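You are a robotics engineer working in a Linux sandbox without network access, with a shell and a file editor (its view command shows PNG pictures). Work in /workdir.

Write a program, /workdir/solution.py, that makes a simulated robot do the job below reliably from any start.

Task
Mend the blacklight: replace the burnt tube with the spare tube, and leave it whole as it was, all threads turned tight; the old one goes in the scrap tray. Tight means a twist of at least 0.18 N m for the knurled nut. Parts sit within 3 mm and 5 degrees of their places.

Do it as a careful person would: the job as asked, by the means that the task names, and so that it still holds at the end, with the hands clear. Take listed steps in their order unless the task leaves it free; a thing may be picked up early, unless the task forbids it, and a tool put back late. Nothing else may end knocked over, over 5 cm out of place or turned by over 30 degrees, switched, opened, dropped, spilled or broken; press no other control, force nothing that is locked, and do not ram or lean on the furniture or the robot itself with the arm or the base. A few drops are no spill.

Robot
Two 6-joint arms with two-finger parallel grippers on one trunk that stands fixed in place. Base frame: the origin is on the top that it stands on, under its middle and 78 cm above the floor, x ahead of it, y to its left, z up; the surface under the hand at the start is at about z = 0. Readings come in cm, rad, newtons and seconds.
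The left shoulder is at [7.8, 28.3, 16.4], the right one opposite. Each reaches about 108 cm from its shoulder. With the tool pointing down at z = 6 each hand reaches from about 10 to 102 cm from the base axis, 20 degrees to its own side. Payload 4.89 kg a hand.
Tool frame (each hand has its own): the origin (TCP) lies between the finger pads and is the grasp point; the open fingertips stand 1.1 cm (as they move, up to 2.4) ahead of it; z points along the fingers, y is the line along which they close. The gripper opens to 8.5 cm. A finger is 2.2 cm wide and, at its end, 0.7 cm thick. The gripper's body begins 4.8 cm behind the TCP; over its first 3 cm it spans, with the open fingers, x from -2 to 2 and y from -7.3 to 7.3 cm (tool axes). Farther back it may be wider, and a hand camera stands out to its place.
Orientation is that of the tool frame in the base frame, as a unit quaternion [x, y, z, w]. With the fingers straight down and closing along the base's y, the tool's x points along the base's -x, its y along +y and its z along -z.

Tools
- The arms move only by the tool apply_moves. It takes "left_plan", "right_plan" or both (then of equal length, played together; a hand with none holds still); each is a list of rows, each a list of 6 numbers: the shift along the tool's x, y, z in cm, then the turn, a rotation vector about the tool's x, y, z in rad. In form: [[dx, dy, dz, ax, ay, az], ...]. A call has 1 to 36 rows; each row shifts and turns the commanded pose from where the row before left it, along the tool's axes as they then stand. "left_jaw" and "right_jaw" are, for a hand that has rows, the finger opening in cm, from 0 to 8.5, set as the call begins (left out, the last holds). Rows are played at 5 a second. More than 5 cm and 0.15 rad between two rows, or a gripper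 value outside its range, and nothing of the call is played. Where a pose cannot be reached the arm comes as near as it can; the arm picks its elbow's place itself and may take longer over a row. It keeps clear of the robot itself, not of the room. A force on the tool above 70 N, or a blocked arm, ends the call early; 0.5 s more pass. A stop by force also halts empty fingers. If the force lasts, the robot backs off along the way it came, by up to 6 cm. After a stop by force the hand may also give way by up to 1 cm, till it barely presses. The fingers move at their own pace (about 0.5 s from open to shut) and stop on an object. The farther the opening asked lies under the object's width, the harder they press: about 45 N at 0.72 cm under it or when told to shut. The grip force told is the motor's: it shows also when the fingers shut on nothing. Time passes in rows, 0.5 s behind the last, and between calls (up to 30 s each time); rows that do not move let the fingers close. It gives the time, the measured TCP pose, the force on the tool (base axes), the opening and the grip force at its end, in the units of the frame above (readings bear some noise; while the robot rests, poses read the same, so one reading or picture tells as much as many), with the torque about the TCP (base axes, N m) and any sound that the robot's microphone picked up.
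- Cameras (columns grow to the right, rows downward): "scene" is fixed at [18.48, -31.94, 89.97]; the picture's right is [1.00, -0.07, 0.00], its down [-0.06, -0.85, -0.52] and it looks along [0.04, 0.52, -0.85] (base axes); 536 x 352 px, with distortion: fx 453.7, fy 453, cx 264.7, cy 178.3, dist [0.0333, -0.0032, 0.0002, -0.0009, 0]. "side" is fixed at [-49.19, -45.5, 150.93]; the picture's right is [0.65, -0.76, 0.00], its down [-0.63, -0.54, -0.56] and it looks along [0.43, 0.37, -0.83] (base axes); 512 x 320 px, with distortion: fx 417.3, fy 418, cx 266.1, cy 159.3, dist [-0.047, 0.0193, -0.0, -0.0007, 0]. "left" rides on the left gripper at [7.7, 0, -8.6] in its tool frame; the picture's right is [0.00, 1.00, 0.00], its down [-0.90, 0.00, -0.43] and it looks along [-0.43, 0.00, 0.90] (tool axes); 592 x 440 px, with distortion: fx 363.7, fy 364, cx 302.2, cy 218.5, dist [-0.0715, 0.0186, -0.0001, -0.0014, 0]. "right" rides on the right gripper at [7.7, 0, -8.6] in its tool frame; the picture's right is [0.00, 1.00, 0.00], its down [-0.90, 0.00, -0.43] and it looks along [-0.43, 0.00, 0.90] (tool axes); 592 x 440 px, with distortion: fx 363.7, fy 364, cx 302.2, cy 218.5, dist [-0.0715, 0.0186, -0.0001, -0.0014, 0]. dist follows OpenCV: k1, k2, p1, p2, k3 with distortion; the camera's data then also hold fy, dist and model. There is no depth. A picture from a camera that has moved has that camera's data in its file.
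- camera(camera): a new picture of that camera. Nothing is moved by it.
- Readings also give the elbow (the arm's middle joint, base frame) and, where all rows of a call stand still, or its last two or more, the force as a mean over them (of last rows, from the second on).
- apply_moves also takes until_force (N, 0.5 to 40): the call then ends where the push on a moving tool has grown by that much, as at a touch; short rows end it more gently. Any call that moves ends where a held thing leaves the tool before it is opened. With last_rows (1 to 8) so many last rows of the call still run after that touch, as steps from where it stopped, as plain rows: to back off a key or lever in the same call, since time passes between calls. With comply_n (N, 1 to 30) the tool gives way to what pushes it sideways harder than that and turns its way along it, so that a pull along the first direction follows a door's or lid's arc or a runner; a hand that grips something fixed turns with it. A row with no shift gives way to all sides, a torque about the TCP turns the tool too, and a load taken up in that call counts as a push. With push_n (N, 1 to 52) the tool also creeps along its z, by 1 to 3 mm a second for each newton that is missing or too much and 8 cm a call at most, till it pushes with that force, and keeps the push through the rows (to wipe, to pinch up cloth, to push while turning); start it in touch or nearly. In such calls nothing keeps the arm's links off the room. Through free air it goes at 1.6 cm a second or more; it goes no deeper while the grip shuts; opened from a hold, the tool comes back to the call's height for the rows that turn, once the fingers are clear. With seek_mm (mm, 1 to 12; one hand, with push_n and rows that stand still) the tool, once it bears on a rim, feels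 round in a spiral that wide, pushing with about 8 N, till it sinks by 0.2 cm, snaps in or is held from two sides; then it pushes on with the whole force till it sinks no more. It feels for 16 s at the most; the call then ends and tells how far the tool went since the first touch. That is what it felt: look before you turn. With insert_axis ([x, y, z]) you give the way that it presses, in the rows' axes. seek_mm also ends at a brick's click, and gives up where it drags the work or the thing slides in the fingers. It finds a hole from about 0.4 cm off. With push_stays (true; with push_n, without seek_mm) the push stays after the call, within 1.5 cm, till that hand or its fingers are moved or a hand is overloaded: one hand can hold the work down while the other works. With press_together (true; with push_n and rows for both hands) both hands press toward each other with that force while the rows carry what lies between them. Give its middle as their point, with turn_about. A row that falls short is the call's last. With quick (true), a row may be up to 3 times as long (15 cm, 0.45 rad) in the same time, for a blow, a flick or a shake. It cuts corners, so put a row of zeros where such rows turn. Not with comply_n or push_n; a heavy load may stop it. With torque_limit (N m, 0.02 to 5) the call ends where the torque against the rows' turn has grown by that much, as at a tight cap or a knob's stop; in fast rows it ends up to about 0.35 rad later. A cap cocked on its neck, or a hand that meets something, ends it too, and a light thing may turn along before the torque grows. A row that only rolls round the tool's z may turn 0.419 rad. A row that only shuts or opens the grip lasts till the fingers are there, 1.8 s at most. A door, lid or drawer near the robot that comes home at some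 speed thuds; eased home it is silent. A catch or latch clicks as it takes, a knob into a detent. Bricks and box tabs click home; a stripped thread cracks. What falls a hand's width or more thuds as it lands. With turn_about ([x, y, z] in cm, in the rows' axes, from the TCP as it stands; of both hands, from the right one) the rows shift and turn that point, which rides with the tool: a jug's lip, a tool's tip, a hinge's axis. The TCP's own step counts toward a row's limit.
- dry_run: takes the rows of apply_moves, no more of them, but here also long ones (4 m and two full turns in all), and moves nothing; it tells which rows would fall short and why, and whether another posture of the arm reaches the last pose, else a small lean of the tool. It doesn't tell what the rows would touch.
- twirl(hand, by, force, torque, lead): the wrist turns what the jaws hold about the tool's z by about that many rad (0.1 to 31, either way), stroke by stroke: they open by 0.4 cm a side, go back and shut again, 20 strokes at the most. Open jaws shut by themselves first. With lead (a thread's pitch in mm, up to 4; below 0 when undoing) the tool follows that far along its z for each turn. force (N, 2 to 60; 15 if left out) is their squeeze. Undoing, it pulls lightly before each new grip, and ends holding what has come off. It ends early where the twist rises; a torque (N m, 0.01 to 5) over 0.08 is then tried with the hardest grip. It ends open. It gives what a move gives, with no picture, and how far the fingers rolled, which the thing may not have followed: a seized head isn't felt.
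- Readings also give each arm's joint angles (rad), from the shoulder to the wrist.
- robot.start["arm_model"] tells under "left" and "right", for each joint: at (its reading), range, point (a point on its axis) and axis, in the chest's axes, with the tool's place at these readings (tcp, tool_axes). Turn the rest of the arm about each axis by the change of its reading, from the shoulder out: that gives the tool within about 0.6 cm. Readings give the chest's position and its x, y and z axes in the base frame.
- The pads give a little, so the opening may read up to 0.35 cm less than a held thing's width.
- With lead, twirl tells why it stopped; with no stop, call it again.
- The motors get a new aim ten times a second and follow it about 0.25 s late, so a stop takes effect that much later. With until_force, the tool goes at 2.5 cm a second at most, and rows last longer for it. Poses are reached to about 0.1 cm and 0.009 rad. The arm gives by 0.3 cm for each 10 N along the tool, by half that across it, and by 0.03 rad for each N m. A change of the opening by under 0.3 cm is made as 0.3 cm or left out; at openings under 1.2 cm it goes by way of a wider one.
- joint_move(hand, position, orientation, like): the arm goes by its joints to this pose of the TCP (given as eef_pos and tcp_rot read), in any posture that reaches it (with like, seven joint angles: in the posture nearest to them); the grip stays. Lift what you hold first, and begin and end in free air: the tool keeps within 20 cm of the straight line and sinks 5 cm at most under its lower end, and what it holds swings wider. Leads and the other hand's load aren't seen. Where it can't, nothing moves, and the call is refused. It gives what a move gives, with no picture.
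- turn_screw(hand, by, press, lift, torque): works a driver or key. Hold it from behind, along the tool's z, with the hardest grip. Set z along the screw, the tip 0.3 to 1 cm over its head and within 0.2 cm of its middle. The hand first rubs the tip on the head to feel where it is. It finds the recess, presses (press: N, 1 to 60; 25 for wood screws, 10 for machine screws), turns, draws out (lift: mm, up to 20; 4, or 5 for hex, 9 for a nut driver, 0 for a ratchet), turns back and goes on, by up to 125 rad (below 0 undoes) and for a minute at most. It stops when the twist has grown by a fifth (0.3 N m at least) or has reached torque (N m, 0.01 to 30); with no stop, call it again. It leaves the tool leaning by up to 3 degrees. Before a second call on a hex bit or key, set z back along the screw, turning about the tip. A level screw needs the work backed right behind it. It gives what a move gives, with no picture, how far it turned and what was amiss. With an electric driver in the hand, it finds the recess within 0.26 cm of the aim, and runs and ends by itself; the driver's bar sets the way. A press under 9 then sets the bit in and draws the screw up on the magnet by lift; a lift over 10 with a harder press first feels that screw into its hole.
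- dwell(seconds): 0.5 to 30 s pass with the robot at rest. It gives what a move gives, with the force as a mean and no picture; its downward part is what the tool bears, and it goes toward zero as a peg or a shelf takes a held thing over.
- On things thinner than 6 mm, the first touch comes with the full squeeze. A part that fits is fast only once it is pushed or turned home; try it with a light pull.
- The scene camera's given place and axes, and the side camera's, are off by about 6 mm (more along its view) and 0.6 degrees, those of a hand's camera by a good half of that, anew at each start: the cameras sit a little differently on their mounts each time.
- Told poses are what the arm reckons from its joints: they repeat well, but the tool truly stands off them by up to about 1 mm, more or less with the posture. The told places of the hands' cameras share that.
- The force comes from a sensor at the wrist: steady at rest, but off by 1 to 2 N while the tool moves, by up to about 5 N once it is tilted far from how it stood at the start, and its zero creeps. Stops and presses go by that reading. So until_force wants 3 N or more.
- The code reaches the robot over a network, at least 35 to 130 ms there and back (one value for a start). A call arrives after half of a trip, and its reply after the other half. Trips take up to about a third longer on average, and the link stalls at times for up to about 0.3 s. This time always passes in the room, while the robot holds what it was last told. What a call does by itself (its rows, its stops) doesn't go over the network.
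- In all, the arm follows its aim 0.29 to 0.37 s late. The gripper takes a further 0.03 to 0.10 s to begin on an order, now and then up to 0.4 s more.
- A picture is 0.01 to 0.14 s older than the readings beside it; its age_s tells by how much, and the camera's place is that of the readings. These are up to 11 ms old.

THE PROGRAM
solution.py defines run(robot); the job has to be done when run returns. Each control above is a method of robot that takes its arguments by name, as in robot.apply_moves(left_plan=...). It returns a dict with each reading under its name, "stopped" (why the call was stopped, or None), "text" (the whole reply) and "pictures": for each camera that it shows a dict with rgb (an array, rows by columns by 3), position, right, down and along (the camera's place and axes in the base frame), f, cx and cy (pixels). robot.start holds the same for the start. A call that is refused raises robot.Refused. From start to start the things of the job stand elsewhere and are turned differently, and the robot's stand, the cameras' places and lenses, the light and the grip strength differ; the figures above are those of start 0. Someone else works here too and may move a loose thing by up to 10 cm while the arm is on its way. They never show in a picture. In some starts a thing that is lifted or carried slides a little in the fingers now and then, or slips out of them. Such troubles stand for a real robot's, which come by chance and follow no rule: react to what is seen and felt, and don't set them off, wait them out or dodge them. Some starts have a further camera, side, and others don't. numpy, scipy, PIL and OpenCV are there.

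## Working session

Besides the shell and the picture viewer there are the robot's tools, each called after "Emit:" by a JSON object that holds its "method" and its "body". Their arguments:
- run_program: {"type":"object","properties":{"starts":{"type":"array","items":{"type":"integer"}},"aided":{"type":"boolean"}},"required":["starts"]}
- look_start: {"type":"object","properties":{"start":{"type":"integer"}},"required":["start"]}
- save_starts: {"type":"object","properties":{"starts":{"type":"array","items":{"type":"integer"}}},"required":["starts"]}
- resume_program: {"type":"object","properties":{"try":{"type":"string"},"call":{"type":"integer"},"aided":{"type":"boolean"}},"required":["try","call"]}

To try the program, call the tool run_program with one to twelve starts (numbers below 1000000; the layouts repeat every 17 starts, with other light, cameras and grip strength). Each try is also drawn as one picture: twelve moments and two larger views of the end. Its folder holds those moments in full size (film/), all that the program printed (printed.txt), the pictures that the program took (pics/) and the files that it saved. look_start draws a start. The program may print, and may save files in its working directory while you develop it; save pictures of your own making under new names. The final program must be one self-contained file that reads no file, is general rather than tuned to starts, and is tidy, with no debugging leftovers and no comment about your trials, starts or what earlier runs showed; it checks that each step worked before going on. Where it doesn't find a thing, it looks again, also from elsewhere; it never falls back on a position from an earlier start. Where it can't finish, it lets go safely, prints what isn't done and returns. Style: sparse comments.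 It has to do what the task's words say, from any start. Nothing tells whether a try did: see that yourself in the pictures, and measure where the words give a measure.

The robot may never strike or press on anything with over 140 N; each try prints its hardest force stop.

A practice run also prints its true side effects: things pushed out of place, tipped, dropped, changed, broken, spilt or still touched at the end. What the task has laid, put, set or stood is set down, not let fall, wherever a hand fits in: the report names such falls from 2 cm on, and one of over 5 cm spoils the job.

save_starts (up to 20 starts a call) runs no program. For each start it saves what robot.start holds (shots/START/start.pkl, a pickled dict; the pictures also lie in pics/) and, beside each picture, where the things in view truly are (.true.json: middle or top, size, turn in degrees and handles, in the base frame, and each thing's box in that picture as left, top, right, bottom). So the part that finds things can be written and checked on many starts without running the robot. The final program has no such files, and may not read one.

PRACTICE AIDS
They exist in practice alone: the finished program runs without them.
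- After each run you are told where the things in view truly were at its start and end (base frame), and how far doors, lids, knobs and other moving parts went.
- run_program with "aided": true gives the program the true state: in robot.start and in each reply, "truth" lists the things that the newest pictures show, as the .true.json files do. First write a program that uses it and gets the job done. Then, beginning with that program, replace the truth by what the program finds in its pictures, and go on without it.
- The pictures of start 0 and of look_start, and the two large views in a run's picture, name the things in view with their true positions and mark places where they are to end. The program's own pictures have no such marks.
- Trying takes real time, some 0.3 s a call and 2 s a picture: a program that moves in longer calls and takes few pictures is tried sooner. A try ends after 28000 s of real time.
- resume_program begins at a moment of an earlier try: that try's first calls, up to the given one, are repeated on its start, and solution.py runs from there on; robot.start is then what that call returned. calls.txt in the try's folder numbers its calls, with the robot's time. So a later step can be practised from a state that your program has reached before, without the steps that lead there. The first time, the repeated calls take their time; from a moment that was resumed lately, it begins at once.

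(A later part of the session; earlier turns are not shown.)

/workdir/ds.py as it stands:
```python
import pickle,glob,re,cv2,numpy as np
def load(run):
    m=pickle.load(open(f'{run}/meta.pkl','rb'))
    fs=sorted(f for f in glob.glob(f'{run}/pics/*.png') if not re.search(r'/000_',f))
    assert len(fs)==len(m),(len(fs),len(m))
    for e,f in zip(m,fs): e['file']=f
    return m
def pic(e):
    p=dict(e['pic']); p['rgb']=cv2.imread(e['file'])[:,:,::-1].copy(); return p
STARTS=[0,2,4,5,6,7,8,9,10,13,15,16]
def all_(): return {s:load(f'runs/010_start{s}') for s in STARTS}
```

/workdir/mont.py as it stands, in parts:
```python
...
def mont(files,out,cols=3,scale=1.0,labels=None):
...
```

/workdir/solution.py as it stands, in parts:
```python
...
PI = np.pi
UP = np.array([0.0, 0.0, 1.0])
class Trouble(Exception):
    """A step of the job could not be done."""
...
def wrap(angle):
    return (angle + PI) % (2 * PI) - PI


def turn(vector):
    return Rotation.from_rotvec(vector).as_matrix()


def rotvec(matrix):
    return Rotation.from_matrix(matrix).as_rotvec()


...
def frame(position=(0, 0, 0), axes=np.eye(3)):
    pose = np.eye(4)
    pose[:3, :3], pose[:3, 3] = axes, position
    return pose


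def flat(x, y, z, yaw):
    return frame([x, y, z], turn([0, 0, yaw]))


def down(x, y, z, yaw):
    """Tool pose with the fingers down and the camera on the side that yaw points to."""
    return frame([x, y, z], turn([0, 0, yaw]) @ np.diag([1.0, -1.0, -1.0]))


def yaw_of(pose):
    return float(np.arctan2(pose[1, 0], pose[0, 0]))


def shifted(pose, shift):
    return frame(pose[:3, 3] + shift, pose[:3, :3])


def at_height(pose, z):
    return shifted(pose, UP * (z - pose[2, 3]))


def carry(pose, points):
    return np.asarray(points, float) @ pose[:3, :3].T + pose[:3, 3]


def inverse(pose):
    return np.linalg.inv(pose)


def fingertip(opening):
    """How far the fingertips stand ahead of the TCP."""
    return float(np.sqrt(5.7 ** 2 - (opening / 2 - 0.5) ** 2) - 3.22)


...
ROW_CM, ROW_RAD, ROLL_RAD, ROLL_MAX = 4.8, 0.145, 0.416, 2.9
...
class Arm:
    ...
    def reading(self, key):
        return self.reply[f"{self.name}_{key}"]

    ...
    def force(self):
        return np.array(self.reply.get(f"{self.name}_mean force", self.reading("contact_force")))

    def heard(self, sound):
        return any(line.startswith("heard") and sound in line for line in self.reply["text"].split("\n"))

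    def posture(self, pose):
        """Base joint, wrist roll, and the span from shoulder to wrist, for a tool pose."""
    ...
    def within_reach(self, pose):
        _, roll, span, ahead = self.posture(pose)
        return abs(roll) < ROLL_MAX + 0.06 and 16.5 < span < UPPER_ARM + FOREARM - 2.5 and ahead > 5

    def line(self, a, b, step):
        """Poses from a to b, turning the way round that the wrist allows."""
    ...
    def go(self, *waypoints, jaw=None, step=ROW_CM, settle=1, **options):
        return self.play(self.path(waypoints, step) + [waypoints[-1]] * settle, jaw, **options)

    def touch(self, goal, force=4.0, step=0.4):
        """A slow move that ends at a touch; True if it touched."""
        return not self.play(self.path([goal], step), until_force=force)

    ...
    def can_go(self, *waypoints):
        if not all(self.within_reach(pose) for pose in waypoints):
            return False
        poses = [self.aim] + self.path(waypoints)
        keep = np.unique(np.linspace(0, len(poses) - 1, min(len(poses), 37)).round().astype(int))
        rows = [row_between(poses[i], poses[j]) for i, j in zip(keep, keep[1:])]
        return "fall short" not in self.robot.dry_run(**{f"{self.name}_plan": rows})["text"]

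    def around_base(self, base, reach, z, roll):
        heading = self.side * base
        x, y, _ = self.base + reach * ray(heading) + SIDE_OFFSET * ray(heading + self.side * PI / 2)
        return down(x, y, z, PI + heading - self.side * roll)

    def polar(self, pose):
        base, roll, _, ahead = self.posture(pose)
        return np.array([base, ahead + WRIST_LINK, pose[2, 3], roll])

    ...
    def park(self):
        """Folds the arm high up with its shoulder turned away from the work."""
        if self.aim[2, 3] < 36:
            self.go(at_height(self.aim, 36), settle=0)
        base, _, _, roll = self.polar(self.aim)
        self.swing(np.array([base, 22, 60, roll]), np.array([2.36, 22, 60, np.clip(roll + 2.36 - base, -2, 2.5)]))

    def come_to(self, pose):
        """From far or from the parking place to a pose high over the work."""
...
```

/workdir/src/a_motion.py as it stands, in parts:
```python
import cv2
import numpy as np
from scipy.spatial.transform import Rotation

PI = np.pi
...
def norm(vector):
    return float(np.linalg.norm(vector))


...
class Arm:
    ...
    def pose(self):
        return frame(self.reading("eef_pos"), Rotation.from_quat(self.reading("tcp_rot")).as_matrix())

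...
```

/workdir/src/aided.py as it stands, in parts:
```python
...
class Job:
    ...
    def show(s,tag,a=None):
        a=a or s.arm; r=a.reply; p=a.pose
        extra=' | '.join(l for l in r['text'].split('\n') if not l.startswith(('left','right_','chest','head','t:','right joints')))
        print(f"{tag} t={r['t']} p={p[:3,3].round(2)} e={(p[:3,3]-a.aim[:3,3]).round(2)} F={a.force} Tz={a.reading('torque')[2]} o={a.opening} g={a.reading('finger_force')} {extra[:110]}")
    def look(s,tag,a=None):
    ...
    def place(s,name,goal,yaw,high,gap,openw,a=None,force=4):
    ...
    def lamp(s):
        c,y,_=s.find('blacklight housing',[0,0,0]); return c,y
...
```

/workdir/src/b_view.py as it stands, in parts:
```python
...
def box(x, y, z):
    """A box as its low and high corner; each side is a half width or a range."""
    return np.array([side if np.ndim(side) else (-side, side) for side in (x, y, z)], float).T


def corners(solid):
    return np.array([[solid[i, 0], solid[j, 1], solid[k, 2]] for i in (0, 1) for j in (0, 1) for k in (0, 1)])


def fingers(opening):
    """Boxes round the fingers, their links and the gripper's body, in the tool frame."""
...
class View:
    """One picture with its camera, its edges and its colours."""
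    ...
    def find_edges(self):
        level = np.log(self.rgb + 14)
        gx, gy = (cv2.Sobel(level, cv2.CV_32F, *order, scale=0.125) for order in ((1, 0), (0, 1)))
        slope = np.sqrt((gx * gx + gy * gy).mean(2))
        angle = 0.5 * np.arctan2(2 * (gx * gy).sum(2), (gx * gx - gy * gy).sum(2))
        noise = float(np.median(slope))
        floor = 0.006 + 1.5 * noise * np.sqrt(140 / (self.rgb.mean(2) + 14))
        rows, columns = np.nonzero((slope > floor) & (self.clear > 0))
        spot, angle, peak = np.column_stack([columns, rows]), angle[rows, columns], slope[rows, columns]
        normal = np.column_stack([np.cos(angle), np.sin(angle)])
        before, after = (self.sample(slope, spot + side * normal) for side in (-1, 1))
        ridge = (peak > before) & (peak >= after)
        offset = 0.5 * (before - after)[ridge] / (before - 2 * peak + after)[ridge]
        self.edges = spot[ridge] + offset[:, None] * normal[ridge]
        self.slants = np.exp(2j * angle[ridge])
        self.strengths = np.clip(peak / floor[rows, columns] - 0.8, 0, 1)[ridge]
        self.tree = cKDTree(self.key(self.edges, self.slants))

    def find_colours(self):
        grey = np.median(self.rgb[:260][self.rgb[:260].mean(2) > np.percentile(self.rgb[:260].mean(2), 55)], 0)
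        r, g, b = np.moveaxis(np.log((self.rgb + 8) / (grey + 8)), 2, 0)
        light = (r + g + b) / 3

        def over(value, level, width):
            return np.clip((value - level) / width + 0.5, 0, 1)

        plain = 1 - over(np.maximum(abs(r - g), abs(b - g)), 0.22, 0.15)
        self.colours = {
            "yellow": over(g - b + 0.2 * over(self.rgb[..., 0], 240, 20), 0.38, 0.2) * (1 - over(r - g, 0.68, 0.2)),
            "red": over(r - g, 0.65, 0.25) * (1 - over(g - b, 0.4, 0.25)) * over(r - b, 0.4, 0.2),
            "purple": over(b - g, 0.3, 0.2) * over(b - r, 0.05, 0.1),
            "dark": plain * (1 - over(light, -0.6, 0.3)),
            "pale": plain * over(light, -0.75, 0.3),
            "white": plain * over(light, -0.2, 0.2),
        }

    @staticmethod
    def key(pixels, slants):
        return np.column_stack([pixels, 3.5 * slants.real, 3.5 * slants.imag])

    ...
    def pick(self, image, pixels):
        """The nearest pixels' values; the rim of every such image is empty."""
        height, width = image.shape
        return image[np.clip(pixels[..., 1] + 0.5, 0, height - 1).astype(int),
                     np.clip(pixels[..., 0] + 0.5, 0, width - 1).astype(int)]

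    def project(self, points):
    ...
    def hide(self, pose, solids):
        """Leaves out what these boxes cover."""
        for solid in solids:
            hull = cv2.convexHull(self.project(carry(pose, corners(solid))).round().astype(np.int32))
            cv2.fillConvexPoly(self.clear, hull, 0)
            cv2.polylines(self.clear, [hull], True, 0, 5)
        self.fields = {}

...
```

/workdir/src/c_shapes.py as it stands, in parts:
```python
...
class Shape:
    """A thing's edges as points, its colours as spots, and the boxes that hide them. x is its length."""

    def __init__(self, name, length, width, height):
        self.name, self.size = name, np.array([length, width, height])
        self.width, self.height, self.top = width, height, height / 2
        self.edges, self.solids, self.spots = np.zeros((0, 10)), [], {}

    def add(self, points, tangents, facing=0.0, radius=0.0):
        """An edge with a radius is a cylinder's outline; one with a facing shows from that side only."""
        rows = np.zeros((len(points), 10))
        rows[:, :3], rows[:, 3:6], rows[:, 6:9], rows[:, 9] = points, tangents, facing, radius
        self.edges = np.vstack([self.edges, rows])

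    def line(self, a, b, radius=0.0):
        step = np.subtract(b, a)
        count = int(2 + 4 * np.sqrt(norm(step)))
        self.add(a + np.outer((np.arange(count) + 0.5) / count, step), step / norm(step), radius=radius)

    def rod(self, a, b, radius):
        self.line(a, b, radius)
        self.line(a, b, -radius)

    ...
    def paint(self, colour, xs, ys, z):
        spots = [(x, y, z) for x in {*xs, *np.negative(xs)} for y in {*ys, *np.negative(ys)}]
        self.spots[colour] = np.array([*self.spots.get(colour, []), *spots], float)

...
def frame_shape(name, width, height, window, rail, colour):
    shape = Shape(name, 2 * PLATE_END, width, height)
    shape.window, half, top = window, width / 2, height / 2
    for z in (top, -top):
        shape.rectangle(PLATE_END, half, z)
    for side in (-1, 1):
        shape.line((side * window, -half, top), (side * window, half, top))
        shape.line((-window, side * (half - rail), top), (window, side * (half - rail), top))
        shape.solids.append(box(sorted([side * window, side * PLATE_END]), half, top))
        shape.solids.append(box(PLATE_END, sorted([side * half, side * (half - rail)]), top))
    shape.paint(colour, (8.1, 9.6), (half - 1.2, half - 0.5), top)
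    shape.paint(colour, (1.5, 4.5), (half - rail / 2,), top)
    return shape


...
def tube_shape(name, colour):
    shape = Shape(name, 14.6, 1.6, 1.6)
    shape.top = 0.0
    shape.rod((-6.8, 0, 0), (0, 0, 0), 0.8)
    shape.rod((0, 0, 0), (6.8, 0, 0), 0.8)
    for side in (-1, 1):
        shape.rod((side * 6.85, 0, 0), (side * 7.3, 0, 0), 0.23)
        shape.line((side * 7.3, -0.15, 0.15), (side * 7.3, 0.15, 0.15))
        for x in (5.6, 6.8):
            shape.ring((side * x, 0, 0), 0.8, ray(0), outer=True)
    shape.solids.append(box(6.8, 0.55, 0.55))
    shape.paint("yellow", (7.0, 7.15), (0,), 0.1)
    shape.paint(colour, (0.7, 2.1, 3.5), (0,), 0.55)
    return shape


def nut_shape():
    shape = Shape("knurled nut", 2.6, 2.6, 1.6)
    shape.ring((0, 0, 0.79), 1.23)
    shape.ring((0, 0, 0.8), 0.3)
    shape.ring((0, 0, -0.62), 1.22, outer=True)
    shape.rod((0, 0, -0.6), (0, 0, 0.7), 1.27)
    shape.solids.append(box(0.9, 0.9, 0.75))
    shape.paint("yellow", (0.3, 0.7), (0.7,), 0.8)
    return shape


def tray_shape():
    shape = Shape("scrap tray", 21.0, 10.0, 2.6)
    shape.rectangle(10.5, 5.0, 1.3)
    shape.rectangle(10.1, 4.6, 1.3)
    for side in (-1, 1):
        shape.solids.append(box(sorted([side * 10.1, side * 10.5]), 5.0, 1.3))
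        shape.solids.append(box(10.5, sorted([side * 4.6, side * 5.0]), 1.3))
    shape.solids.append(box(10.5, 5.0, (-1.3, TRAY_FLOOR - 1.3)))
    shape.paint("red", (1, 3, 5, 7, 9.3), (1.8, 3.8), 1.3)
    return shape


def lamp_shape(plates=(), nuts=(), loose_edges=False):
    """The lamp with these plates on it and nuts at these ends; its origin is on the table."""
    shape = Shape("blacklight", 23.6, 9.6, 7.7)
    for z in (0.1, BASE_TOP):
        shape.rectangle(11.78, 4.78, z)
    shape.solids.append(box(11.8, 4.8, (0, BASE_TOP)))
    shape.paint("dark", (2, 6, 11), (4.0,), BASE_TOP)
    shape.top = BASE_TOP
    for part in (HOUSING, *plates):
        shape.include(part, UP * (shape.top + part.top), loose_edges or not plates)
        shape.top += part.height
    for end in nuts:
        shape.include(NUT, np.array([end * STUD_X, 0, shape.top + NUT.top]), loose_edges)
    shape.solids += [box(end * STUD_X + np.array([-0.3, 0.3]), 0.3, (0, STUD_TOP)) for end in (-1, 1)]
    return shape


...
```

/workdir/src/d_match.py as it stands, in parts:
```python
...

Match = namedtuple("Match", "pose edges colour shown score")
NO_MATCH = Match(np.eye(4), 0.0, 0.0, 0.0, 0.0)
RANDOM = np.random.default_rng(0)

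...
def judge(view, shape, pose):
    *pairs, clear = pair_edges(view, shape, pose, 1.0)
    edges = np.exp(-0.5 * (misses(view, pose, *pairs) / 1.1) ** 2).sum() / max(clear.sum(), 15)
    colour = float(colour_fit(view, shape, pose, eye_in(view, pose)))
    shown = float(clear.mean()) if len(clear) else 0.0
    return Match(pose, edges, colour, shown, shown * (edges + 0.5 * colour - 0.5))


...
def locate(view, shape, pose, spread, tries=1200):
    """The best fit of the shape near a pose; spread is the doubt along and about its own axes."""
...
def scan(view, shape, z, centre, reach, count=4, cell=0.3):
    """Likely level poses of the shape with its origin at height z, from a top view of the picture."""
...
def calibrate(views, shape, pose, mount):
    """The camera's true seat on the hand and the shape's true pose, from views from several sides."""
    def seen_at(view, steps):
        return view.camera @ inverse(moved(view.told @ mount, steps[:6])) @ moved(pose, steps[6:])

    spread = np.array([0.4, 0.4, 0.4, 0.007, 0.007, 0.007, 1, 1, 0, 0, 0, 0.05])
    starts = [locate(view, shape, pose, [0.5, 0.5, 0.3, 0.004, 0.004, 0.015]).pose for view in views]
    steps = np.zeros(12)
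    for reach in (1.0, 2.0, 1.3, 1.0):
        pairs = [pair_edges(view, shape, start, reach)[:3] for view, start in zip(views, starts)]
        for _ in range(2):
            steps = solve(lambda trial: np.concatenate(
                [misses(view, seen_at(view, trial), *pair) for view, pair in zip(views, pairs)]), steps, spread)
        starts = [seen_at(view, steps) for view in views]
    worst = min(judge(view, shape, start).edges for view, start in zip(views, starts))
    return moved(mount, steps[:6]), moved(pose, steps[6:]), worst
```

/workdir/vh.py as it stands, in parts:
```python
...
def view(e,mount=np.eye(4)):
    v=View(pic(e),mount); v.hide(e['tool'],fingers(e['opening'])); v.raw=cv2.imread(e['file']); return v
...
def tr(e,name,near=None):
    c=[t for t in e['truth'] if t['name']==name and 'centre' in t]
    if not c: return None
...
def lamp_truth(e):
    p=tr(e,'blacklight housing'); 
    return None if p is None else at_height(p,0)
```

View /workdir/v/a.png

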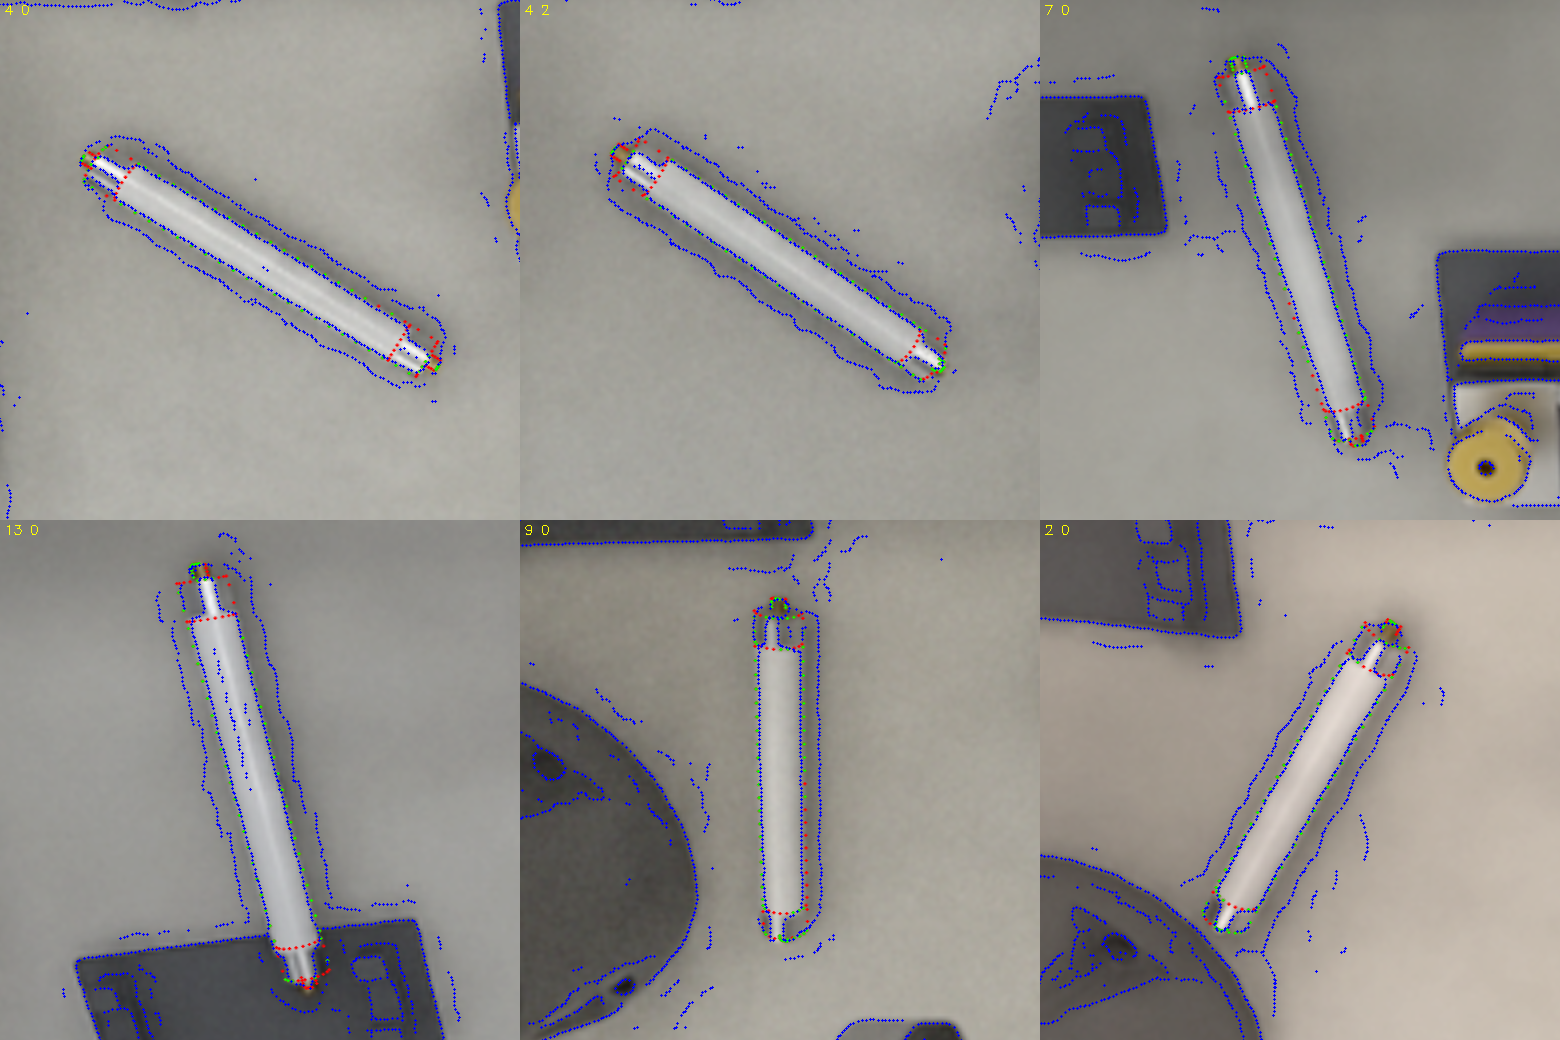

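```bash
cd /workdir; python3 - <<'E'
import re
p='src/b_view.py'; s=open(p).read()
s=s.replace('''        self.tree = cKDTree(self.key(self.edges, self.slants))
''','''        self.tree = cKDTree(self.key(self.edges, self.slants))
        self.smooth = slope < floor + 0.022
''')
s=s.replace('''            "white": plain * over(light, -0.2, 0.2),
''','''            "white": plain * over(light, -0.2, 0.2),
            "stripe": plain * over(light, -0.3, 0.2) * over(stripes, 0.14, 0.16),
''')
s=s.replace('''        light = (r + g + b) / 3
''','''        light = (r + g + b) / 3
        stripes = cv2.morphologyEx(light, cv2.MORPH_TOPHAT, cv2.getStructuringElement(cv2.MORPH_ELLIPSE, (23, 23)))
''')
open(p,'w').write(s)
E
cat > t9.py <<'E'
from vh import *
A=all_(); M=pickle.load(open('mounts.pkl','rb'))
def far_tube():
    shape = Shape('tube', 14.6, 1.6, 1.6); shape.top=0.0
    for a,b in ((-5.6,0),(0,5.6)): shape.rod((a,0,0),(b,0,0),0.78)
    shape.paint("stripe",(0.5,1.5,2.5,3.5,4.5,5.3),(0,0.3),0.4)
    return shape
FAR=far_tube()
good=[];bad=[];missed=[]
for s in STARTS:
    for i,e in enumerate(A[s]):
        if e['tag'] not in ('survey','search spare','left survey'): continue
        v=view(e,M[s] if e['hand']=='right' else np.eye(4)); c=e['tool'][:3,3]*[1,1,0]-[8,0,0]
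        T=tr(e,'spare tube')
        fits=[locate(v,FAR,p,[.5,.5,0,0,0.03,.05],500) for p in scan(v,FAR,0.9,c,38,count=6)]
        hit=False
        for k,f in enumerate(fits):
            g=locate(v,SPARE,f.pose,[.6,.1,0.1,0,0.03,.02],500)
            if T is not None and norm(f.pose[:2,3]-T[:2,3])<1.6: good.append([*f[1:],k,g.score,norm(g.pose[:2,3]-T[:2,3])]); hit=True
            else: bad.append([*f[1:],k,g.score,s,i,*f.pose[:2,3]])
        if T is not None and not hit: missed.append((s,i,v.project(T[:3,3]).round().tolist()))
good=np.array(good); bad=np.array(bad)
print(len(good),'med',np.median(good,0),'\n worst good\n',good[np.argsort(good[:,3]+good[:,5])[:6]],'\n best bad\n',bad[np.argsort(-bad[:,3]-bad[:,5])[:12]],'\n missed',missed)
E
time python3 t9.py
```

```text
36 med [0.895 0.993 1.    0.886 0.    0.315 0.145] 
 worst good
 [[0.68  0.984 0.75  0.504 2.    0.124 0.316]
 [0.476 0.993 1.    0.473 0.    0.214 0.048]
 [0.75  0.984 0.886 0.658 0.    0.171 0.384]
 [0.897 0.99  0.773 0.689 3.    0.21  0.108]
 [0.747 0.974 1.    0.734 0.    0.175 0.625]
 [0.734 0.993 1.    0.73  0.    0.217 0.151]] 
 best bad
 [[  0.973   0.773   1.      0.86    0.      0.336  15.      2.     18.179 -12.59 ]
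 [  0.979   0.801   1.      0.88    1.      0.299  15.      0.     18.306 -12.29 ]
 [  0.98    0.75    1.      0.855   1.      0.296   4.      2.     18.349  -5.35 ]
 [  0.986   0.664   1.      0.819   0.      0.294   0.      0.     18.507  23.06 ]
 [  0.991   0.664   1.      0.824   1.      0.288   4.      0.     18.353  -1.579]
 [  0.98    0.666   1.      0.813   2.      0.28    4.      2.     18.351  -3.249]
 [  0.98    0.66    1.      0.811   0.      0.262   2.      1.     17.855   8.122]
 [  0.995   0.664   1.      0.827   0.      0.245  13.      0.     18.272 -10.789]
 [  0.95    0.664   1.      0.783   0.      0.282   0.      1.     18.166  23.398]
 [  0.958   0.664   1.      0.791   0.      0.271  13.      1.     18.013  -7.699]
 [  0.995   0.664   1.      0.827   0.      0.234   8.      0.     18.156  17.69 ]
 [  0.981   0.637   1.      0.799   1.      0.255   4.      1.     17.953   3.07 ]] 
 missed [(0, 0, [-89.0, 129.0]), (0, 1, [-81.0, 147.0]), (2, 1, [13.0, 187.0]), (5, 1, [55.0, 240.0]), (6, 0, [-59.0, 111.0]), (6, 1, [-80.0, 129.0]), (8, 0, [4.0, 159.0]), (8, 1, [-14.0, 177.0]), (8, 55, [422.0, 12.0]), (9, 1, [27.0, 235.0]), (9, 51, [299.0, -95.0]), (13, 1, [78.0, 243.0]), (15, 1, [176.0, 274.0]), (16, 1, [78.0, 256.0])]
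real	1m12.963s
user	1m12.129s
sys	0m0.724s
```

```bash
cd /workdir; cat > t10.py <<'E'
from vh import *
A=all_(); M=pickle.load(open('mounts.pkl','rb'))
ims=[]
for s in STARTS:
    e=A[s][0]; v=view(e,M[s])
    xs,ys=np.arange(-5,45,0.25),np.arange(-45,55,0.25)
    g=np.stack(np.meshgrid(xs,ys,[0],indexing='ij'),-1)[:,:,0]
    px=v.project(g)
    bare=v.pick(v.smooth&(v.colours['pale']>0.5)&(v.clear>0),px)
    im=np.stack([v.pick(v.raw[...,k]*v.clear,px) for k in range(3)],-1).astype(np.uint8)
    im[~bare]=(im[~bare]*0.5+[0,0,120]).astype(np.uint8)
    ims.append(im[::-1,::-1].copy())
mont(ims,'v/a.png',3,1.3,[str(s) for s in STARTS])
E
python3 t10.py
```

```text
(no output)
```

View /workdir/v/a.png

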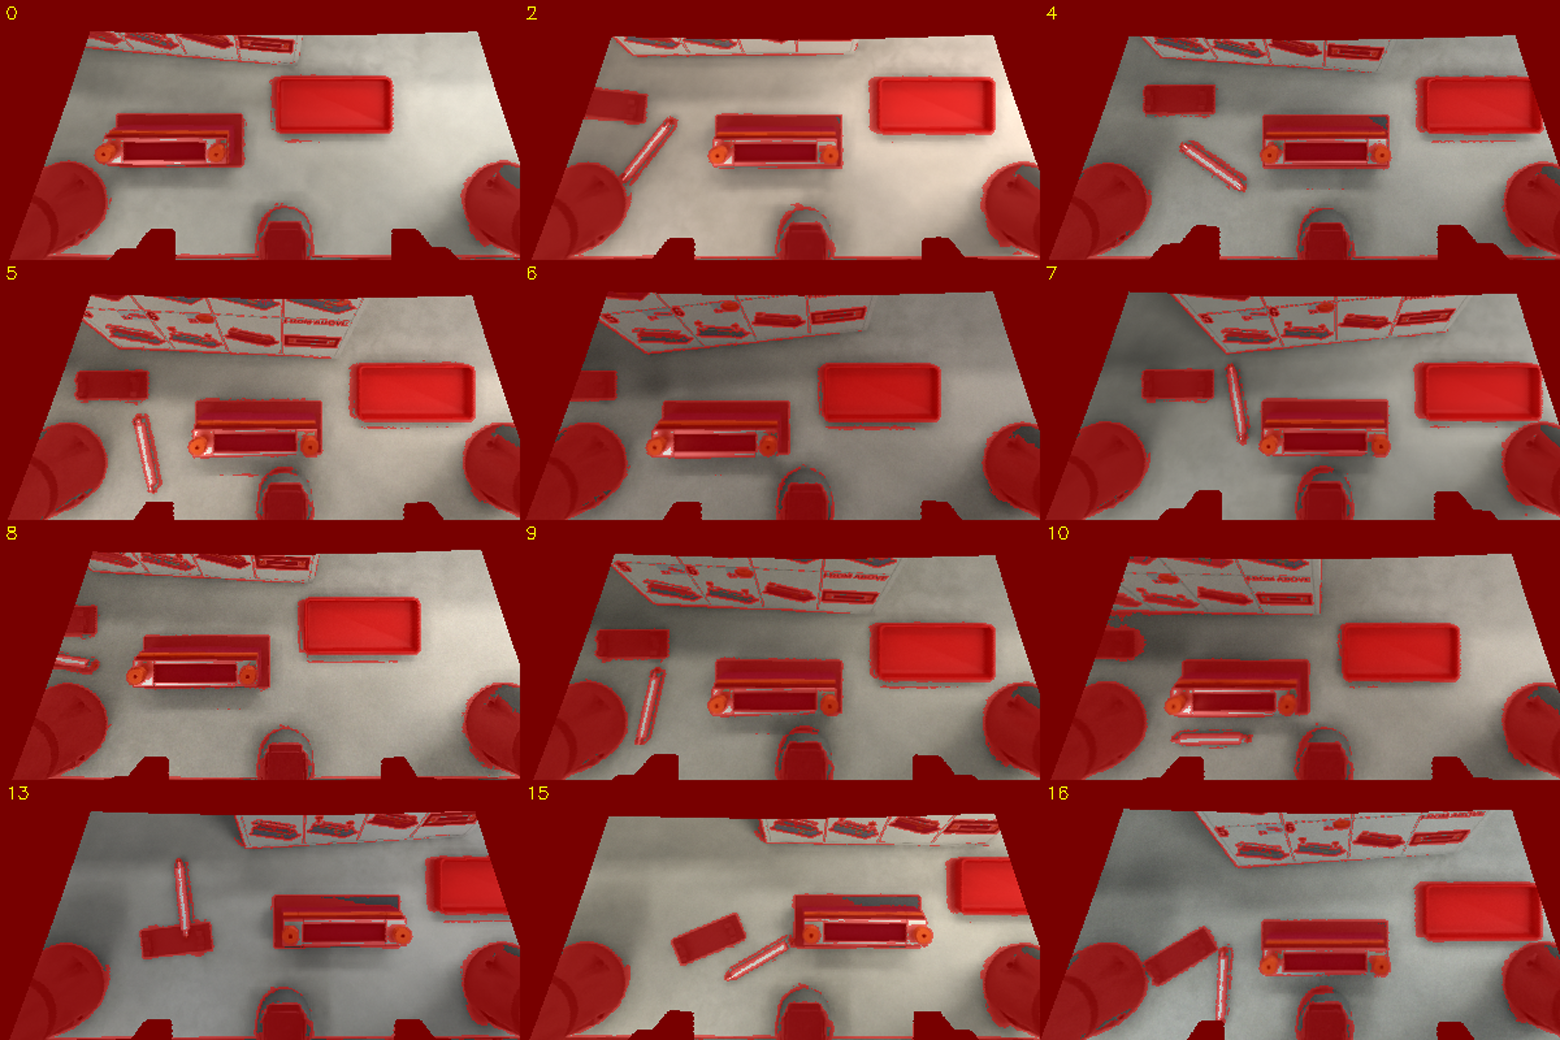

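```bash
cd /workdir; python3 - <<'E'
p='src/a_motion.py'; s=open(p).read()
s=s.replace('''import cv2
import numpy as np
from scipy.spatial.transform import Rotation
''','''"""Replaces the blacklight's burnt tube: nuts and plates off, tubes swapped, plates and nuts on, nuts tight.

Things are found by fitting their shapes to the hand cameras' pictures. Lengths are in cm; poses are 4x4 matrices.
"""
from collections import namedtuple
from itertools import product

import cv2
import numpy as np
from scipy.ndimage import map_coordinates, maximum_filter
from scipy.spatial import cKDTree
from scipy.spatial.transform import Rotation
''')
open(p,'w').write(s)

p='src/b_view.py'; s=open(p).read()
s=s.replace('''        self.smooth = slope < floor + 0.022
''','''        self.smooth = slope < floor + 0.025
''')
s=s.replace('''            "white": plain * over(light, -0.2, 0.2),
''','''            "bare": plain * self.smooth,
            "white": plain * over(light, -0.2, 0.2),
''')
open(p,'w').write(s)

p='src/c_shapes.py'; s=open(p).read()
s=s.replace('''    """A thing's edges as points, its colours as spots, and the boxes that hide them. x is its length."""

    def __init__(self, name, length, width, height):
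        self.name, self.size = name, np.array([length, width, height])
        self.width, self.height, self.top = width, height, height / 2
        self.edges, self.solids, self.spots = np.zeros((0, 10)), [], {}
''','''    """A thing's edges as points, its colours as spots, and the boxes that hide them. x is its length.

    bulk is what the fingers keep clear of; least is the share of edges and colour that a true fit has.
    """

    def __init__(self, name, length, width, height, least=(0.52, 0.75)):
        self.name, self.size, self.least = name, np.array([length, width, height]), least
        self.width, self.height, self.top = width, height, height / 2
        self.edges, self.solids, self.spots = np.zeros((0, 10)), [], {}
        self.bulk, self.afar = self.solids, self
''')
s=s.replace('''    shape = Shape(name, 14.6, 1.6, 1.6)
    shape.top = 0.0
''','''    shape = Shape(name, 14.6, 1.6, 1.6, least=(0.45, 0.6))
    shape.top, shape.bulk = 0.0, [box(7.3, 0.8, 0.8)]
''')
s=s.replace('''    shape.paint(colour, (0.7, 2.1, 3.5), (0,), 0.55)
    return shape
''','''    shape.paint(colour, (0.7, 2.1, 3.5), (0,), 0.55)
    shape.afar = distant_tube_shape(name)
    return shape


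def distant_tube_shape(name):
    shape = Shape(name, 14.6, 1.6, 1.6, least=(0.45, 0.87))
    shape.top = 0.0
    shape.rod((-5.6, 0, 0), (0, 0, 0), 0.78)
    shape.rod((0, 0, 0), (5.6, 0, 0), 0.78)
    shape.paint("stripe", (0.5, 1.5, 2.5, 3.5, 4.5, 5.3), (0, 0.3), 0.4)
    return shape
''')
s=s.replace('''    shape = Shape("knurled nut", 2.6, 2.6, 1.6)
''','''    shape = Shape("knurled nut", 2.6, 2.6, 1.6)
    shape.bulk = [box(1.2, 1.2, 0.8)]
''')
s=s.replace('''Shape("scrap tray", 21.0, 10.0, 2.6)''','''Shape("scrap tray", 21.0, 10.0, 2.6, least=(0.35, 0.9))''')
s=s.replace('''Shape("blacklight", 23.6, 9.6, 7.7)''','''Shape("blacklight", 23.6, 9.6, 7.7, least=(0.48, 0.6))''')
s=s.replace('''    shape.window, half, top = window, width / 2, height / 2
''','''    half, top = width / 2, height / 2
''')
open(p,'w').write(s)

p='src/d_match.py'; s=open(p).read()
s=s.replace('''Match = namedtuple("Match", "pose edges colour shown score")
NO_MATCH = Match(np.eye(4), 0.0, 0.0, 0.0, 0.0)
''','''Match = namedtuple("Match", "pose edges colour shown score good")
''')
s=s.replace('''    return Match(pose, edges, colour, shown, shown * (edges + 0.5 * colour - 0.5))
''','''    good = edges > shape.least[0] and colour > shape.least[1] and shown > 0.2
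    return Match(pose, edges, colour, shown, shown * (edges + 0.5 * colour - 0.5), good)
''')
s=s.replace('''np.array([0.4, 0.4, 0.4, 0.007''','''np.array([0.45, 0.45, 0.6, 0.007''')
open(p,'w').write(s)
E
python3 - <<'E'
from vh import *
A=all_(); M=pickle.load(open('/workdir/mounts.pkl','rb'))
for s in STARTS:
    for i,e in enumerate(A[s]):
        if e['tag'].startswith('search') and e['tag'] not in ('search spare','search nut') or e['tag'].startswith('missed'):
            n=e['tag'].split(' ',1)[1]; t=[t for t in e['truth'] if t['name']==n]
            print(s,i,e['tag'],e['tool'][:3,3].round(1),[(x['centre'],x['yaw'],x['tilt']) for x in t])
E
cd /workdir; head -5 runs/010_start2/calls.txt | cut -c1-300; python3 - <<'E'
import pickle
m=pickle.load(open('/workdir/runs/010_start2/meta.pkl','rb')); print(m[0]['truth'][:3], m[0]['pic'].keys())
E
```

```text
0 76 search filter pane [32.5 17.4 26. ] [([27.3, 19.7, 1.3], -92.0, 0)]
2 63 search tube guard [25.   2.9 26. ] [([23.1, 4.9, 2.3], -90.0, 47)]
2 66 missed tube guard [23.1  2.4 14. ] [([23.1, 4.9, 2.3], -90.0, 47)]
2 69 missed tube guard [23.1  2.4 14. ] [([23.1, 4.9, 2.3], -90.0, 47)]
2 72 missed tube guard [23.1  2.4 14. ] [([23.1, 4.9, 2.3], -90.0, 47)]
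2 75 missed tube guard [23.1  2.4 14. ] [([23.1, 4.9, 2.3], -90.0, 47)]
7 43 search tube guard [27.6 -2.6 26. ] [([22.1, -0.3, 2.1], -90.0, 0)]
8 27 search lamp bezel [25.  12.4 26. ] [([17.9, 15.0, 6.7], -90.0, 0)]
13 28 search lamp bezel [ 25.  -12.6  26. ] [([18.0, -10.1, 6.7], -90.0, 0)]
15 70 search filter pane [ 32.6 -12.4  26. ] [([26.8, -10.5, 1.3], -88.0, 0)]
1 1.3 s apply_moves
2 8.3 s apply_moves
3 9.6 s apply_moves
4 13.5 s apply_moves
5 13.6 s camera
[{'name': 'tube guard', 'centre': [18.0, 5.0, 5.0], 'size': [20.4, 5.6, 0.8], 'yaw': -90.0, 'tilt': 0, 'foot_top_z': [4.6, 5.4]}, {'name': 'filter pane', 'centre': [18.0, 5.0, 5.8], 'size': [20.4, 5.0, 0.9], 'yaw': -90.0, 'tilt': 0, 'foot_top_z': [5.4, 6.3]}, {'name': 'lamp bezel', 'centre': [18.0, 5.0, 6.7], 'size': [20.4, 4.4, 0.8], 'yaw': -90.0, 'tilt': 0, 'foot_top_z': [6.3, 7.1]}] dict_keys(['position', 'right', 'down', 'along', 'f', 'cx', 'cy', 'fy', 'dist', 'model', 'age_s'])
```

```bash
cd /workdir; cat > src/e_bench.py <<'E'


# ---------------------------------------------------------------- what stands on the table

class Part:
    """A thing and where it was last seen; lost if it is known not to be there any more."""

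    def __init__(self, shape, pose=None):
        self.shape, self.name, self.pose = shape, shape.name, pose
        self.lost = pose is None
        self.mistaken = []


def filled(solid, spacing):
    ticks = [np.linspace(low, high, 2 + int((high - low) / spacing)) for low, high in solid.T]
    return np.stack(np.meshgrid(*ticks), -1).reshape(-1, 3)


def tool_points(opening):
    """Points of the fingers, the gripper's body and its camera, in the tool frame."""
    tip, gap = fingertip(opening), opening / 2
    points = [filled(box(2.0, max(4.0, gap + 3.1), (-7.8, -4.8)), 1.5), filled(box((5, 10), 2.5, (-10, -7)), 1.5)]
    for side in (-1, 1):
        points.append(filled(box(1.1, sorted([side * gap, side * (gap + 0.7)]), (tip - 3.9, tip)), 0.6))
        points.append(filled(box(0.9, sorted([side * gap, side * (gap + 1.3)]), (tip - 4.5, tip - 1.0)), 0.7))
        points.append(filled(box(1.7, sorted([side * gap, side * (gap + 3.1)]), (-4.8, tip - 4.3)), 1.2))
    return np.vstack(points)


def tilt_of(pose):
    return float(np.arccos(np.clip(pose[2, 2], -1, 1)))


def apart(a, b):
    return norm(a[:3, 3] - b[:3, 3])


class Bench:
    """What is known of the things on the table. seats are their places in the lamp's frame."""

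    def __init__(self, arm_bases):
        self.lamp, self.tray = Part(lamp_shape()), Part(TRAY)
        self.burnt, self.spare = Part(BURNT), Part(SPARE)
        self.plates, self.nuts = [Part(shape) for shape in PLATES], [Part(NUT), Part(NUT)]
        self.parts = [self.lamp, self.tray, self.burnt, self.spare, *self.plates, *self.nuts]
        self.seats = {self.burnt: frame(UP * TUBE_Z), self.spare: frame(UP * TUBE_Z)}
        z = HOUSING_TOP
        for plate in self.plates:
            self.seats[plate] = frame(UP * (z + plate.shape.top))
            z += plate.shape.height
        for nut, end in zip(self.nuts, (1, -1)):
            self.seats[nut] = frame([end * STUD_X, 0, z + NUT.top])
        self.mounted = {self.burnt, *self.plates, *self.nuts}
        self.pillars = [(base[:2], 11.5) for base in arm_bases] + [(np.zeros(2), 5.5)]
        self.overview = None

    def seat(self, part):
        return self.lamp.pose @ self.seats[part]

    def others(self, part):
        return [other for other in self.parts if other is not part and not other.lost]

    def lamp_as_built(self, loose_edges=False):
        plates = [plate.shape for plate in self.plates if plate in self.mounted]
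        ends = [np.sign(self.seats[nut][0, 3]) for nut in self.nuts if nut in self.mounted]
        return lamp_shape(plates, ends, loose_edges)

    def place_lamp(self, pose):
        self.lamp.pose, self.lamp.lost = pose, False
        for part in self.mounted:
            part.pose, part.lost = self.seat(part), False

    def clearance(self, points, part=None):
        """The least distance of these points from the table and from all known things but this part."""
        least = points[:, 2].min()
        points = points[points[:, 2] < 12]
        for other in self.others(part) if len(points) else ():
            local = carry(inverse(other.pose), points)
            for low, high in other.shape.bulk:
                least = min(least, np.linalg.norm(np.maximum(np.maximum(low - local, local - high), 0), axis=1).min())
        return least

    def clear_of_robot(self, points):
        """The robot's bases widen above the table, and the arm does not mind what it holds."""
        points = points[points[:, 2] > 2.5]
        return all(np.all(np.linalg.norm(points[:, :2] - axis, axis=1) > radius) for axis, radius in self.pillars)

    def free_spots(self, part, near, yaws, cell=0.4):
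        """Level poses on bare table with room for the fingers, the nearest first."""
        xs, ys = np.arange(1, 45, cell), np.arange(-60, 60, cell)
        grid = np.stack(np.meshgrid(xs, ys, [0], indexing="ij"), -1)[:, :, 0]
        view, shape, spots = self.overview, part.shape, []
        free = view.pick((view.colours["bare"] > 0.5) & (view.clear > 0), view.project(grid))
        for other in self.others(part):
            local = carry(inverse(other.pose), grid)
            free &= np.any(abs(local[..., :2]) > other.shape.size[:2] / 2 + 0.3, axis=2)
        for axis, radius in self.pillars:
            free &= np.linalg.norm(grid[..., :2] - axis, axis=2) > radius + 0.5
        ticks = np.arange(-32, 33) * cell
        for yaw in yaws:
            along, across, _ = abs(np.stack(np.meshgrid(ticks, ticks, [0], indexing="ij"), -1)[:, :, 0]
                                   @ turn(UP * yaw)).transpose(2, 0, 1)
            footprint = (along < shape.size[0] / 2 + 0.6) & (across < shape.width / 2 + 0.6)
            footprint |= (along < min(4.5, shape.size[0] / 2 + 1.8)) & (across < shape.width / 2 + 1.6)
            room = cv2.erode(np.uint8(free), np.uint8(footprint), borderValue=0)
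            spots += [(norm(spot[:2] - near[:2]), *spot[:2], yaw) for spot in grid[room > 0]]
        chosen = []
        for _, x, y, yaw in sorted(spots):
            pose = flat(x, y, shape.height / 2, yaw)
            if all(apart(pose, other) > 1.5 for other in chosen):
                chosen.append(pose)
                yield pose

    def levels(self, part, spot):
        """The heights at which the part's middle may be if it lies flat at this spot."""
        tops = {0.0}
        for other in self.others(part):
            local = carry(inverse(other.pose), spot)
            if np.all(abs(local[:2]) < other.shape.size[:2] / 2) and tilt_of(other.pose) < 0.02:
                if other is self.lamp:
                    tops |= {BASE_TOP, HOUSING_TOP}
                elif other is self.tray:
                    tops.add(TRAY_FLOOR)
                elif other in self.plates:
                    tops.add(round(other.pose[2, 3] + other.shape.top, 2))
        return [top + part.shape.height / 2 for top in sorted(tops)]

    def fit(self, view, part, pose, doubt=0.6):
        """The part's pose near this one: lying flat on something if that explains the picture."""
        shape = part.shape
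        roll, pitch, yaw = 0.05 * (shape in PLATES), 0.04 * (shape is not NUT), 0.07 * (shape is not NUT)
        if shape is TRAY:
            return locate(view, shape, pose, [doubt, doubt, 0, 0, 0, yaw])
        free = locate(view, shape, pose, [doubt, doubt, 0.4, roll, pitch, yaw])
        fits = [free]
        for z in self.levels(part, free.pose[:3, 3]):
            if abs(z - free.pose[2, 3]) < 0.8 and tilt_of(free.pose) < 0.15:
                level = flat(*free.pose[:2, 3], z, yaw_of(free.pose))
                match = locate(view, shape, level, [0.3, 0.3, 0, 0, 0, 0.2 * yaw], 600)
                fits.append(match._replace(score=match.score + 0.06))
        return max(fits, key=lambda match: match.score)

    def track(self, view, part):
        """Follows a thing that should be where it was; False if it is not."""
        if part is self.lamp or part in self.mounted:
            match = locate(view, self.lamp_as_built(), self.lamp.pose, [0.25, 0.25, 0, 0, 0, 0.01], 600)
            log("lamp", match, self.lamp)  # DEV
            if match.good:
                self.place_lamp(match.pose)
            self.lamp.lost = not match.good
        else:
            match = self.fit(view, part, part.pose)
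            log("track", match, part)  # DEV
            part.pose, part.lost = (match.pose, False) if match.good else (part.pose, True)
        return match.good

    def search(self, view, part):
        """Looks for the part in the whole picture."""
        eye = view.camera[:3, 3]
        centre, reach = (eye + 0.7 * eye[2] * view.camera[:3, 2]) * [1, 1, 0], min(0.85 * eye[2], 40)
        shape = self.lamp_as_built(True) if part is self.lamp else part.shape.afar
        if part is self.lamp:
            fits = [locate(view, shape, pose, [0.6, 0.6, 0, 0, 0, 0.04]) for pose in scan(view, shape, 0, centre, reach)]
        elif shape is not part.shape:
            fits = [locate(view, shape, pose, [0.5, 0.5, 0.1, 0, 0.03, 0.05], 500)
                    for z in self.heights(part) for pose in scan(view, shape, z, centre, reach, 8)]
        else:
            guesses = [pose for z in self.heights(part) for pose in scan(view, shape, z, centre, reach)]
            fits = [self.fit(view, part, pose) for pose in guesses + self.landings(view, part)]
        twins = [other.pose for other in self.others(part) if other.shape.size[0] == shape.size[0] != 2 * PLATE_END]
        fits = [fit for fit in fits if fit.good and fit.shown > 0.7 and fit.pose[0, 3] > -3
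                and all(apart(fit.pose, twin) > 1.5 for twin in twins)]
        if not fits:
            log("search failed", None, part)  # DEV
            return False
        best = max(fits, key=lambda fit: fit.score - 0.3 * sum(apart(fit.pose, p) < 1.5 for p in part.mistaken))
        log("search", best, part)  # DEV
        if part is self.lamp:
            wanted = -PI / 2 if part.pose is None else yaw_of(part.pose)
            self.place_lamp(best.pose @ flat(0, 0, 0, PI * (abs(wrap(yaw_of(best.pose) - wanted)) > PI / 2)))
        else:
            part.pose, part.lost = best.pose, False
        return True

    def heights(self, part):
        if part.pose is None or part is self.tray:
            return [part.shape.height / 2]
        return self.levels(part, part.pose[:3, 3])

    def landings(self, view, part):
        """Poses in which a plate that fell may lean on something."""
        if part not in self.plates or part.pose is None:
            return []
        fits = []
        for z, roll in product((1.5, 3.0, 5.5, 7.5), (-0.7, -0.25, 0.25, 0.7)):
            if z < part.pose[2, 3] + 1:
                start = flat(*part.pose[:2, 3], z, yaw_of(part.pose)) @ frame(axes=turn([roll, 0, 0]))
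                fits.append(locate(view, part.shape, start, [1.5, 1.8, 1.0, 0.2, 0.12, 0.1], 2500))
        return [fit.pose for fit in sorted(fits, key=lambda fit: -fit.score)[:3]]
E
cat > src/f_hands.py <<'E'


# ---------------------------------------------------------------- taking and putting

class Again(Exception):
    """A part slipped or something has moved: the step has to be begun anew."""


Grasp = namedtuple("Grasp", "cost tool hold opening")
OPEN = 8.5


def squeeze(shape):
    return shape.width - 0.3


def openings(shape):
    if shape in PLATES:
        return shape.width + 1.0, shape.width + 0.5
    return (3.7, 3.2) if shape is NUT else (3.4, 2.4, 1.9)


def twins(shape):
    """The turns that leave a shape the same, each with how far it leans the hand sideways."""
    if shape is NUT:
        return [(flat(0, 0, 0, yaw), 0.0) for yaw in np.arange(8) * PI / 4]
    leans = (0.0,) if shape in PLATES else (0.0, -0.13, 0.13, -0.26, 0.26, -0.38, 0.38)
    return [(flat(0, 0, 0, yaw) @ frame(axes=turn([lean, 0, 0])), abs(lean)) for yaw in (0, PI) for lean in leans]


def best_along(shape):
    """A plate is held off its middle, so that the camera looks down on one of its holes."""
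    return 2.5 if shape in PLATES else 0.0


def unease(tool):
    """Low for a hand that has its camera to the right and does not hang over what stands behind the work."""
    ahead = tool[:3, :3] @ np.array([[10, 0, -7], [0, 6, -4.8], [0, -6, -4.8], [0, 0, -25]]).T
    return 0.1 * abs(wrap(yaw_of(tool) + PI / 2)) + 0.12 * max(0, (ahead[0] - 0.7 * ahead[2]).max() - 2.7)


def grasps(part):
    """Ways to grip a part, the plainest first."""
    shape, found = part.shape, []
    alongs = (0.0,) if shape is NUT else (0.0, 2.5, -2.5, 4.5, -4.5, 6.0, -6.0)
    pitches = (0.0,) if shape is NUT else (0.0, 0.3, -0.3, 0.6, -0.6, 0.9, -0.9)
    for (twin, lean), along, pitch, (rank, opening) in product(twins(shape), alongs, pitches,
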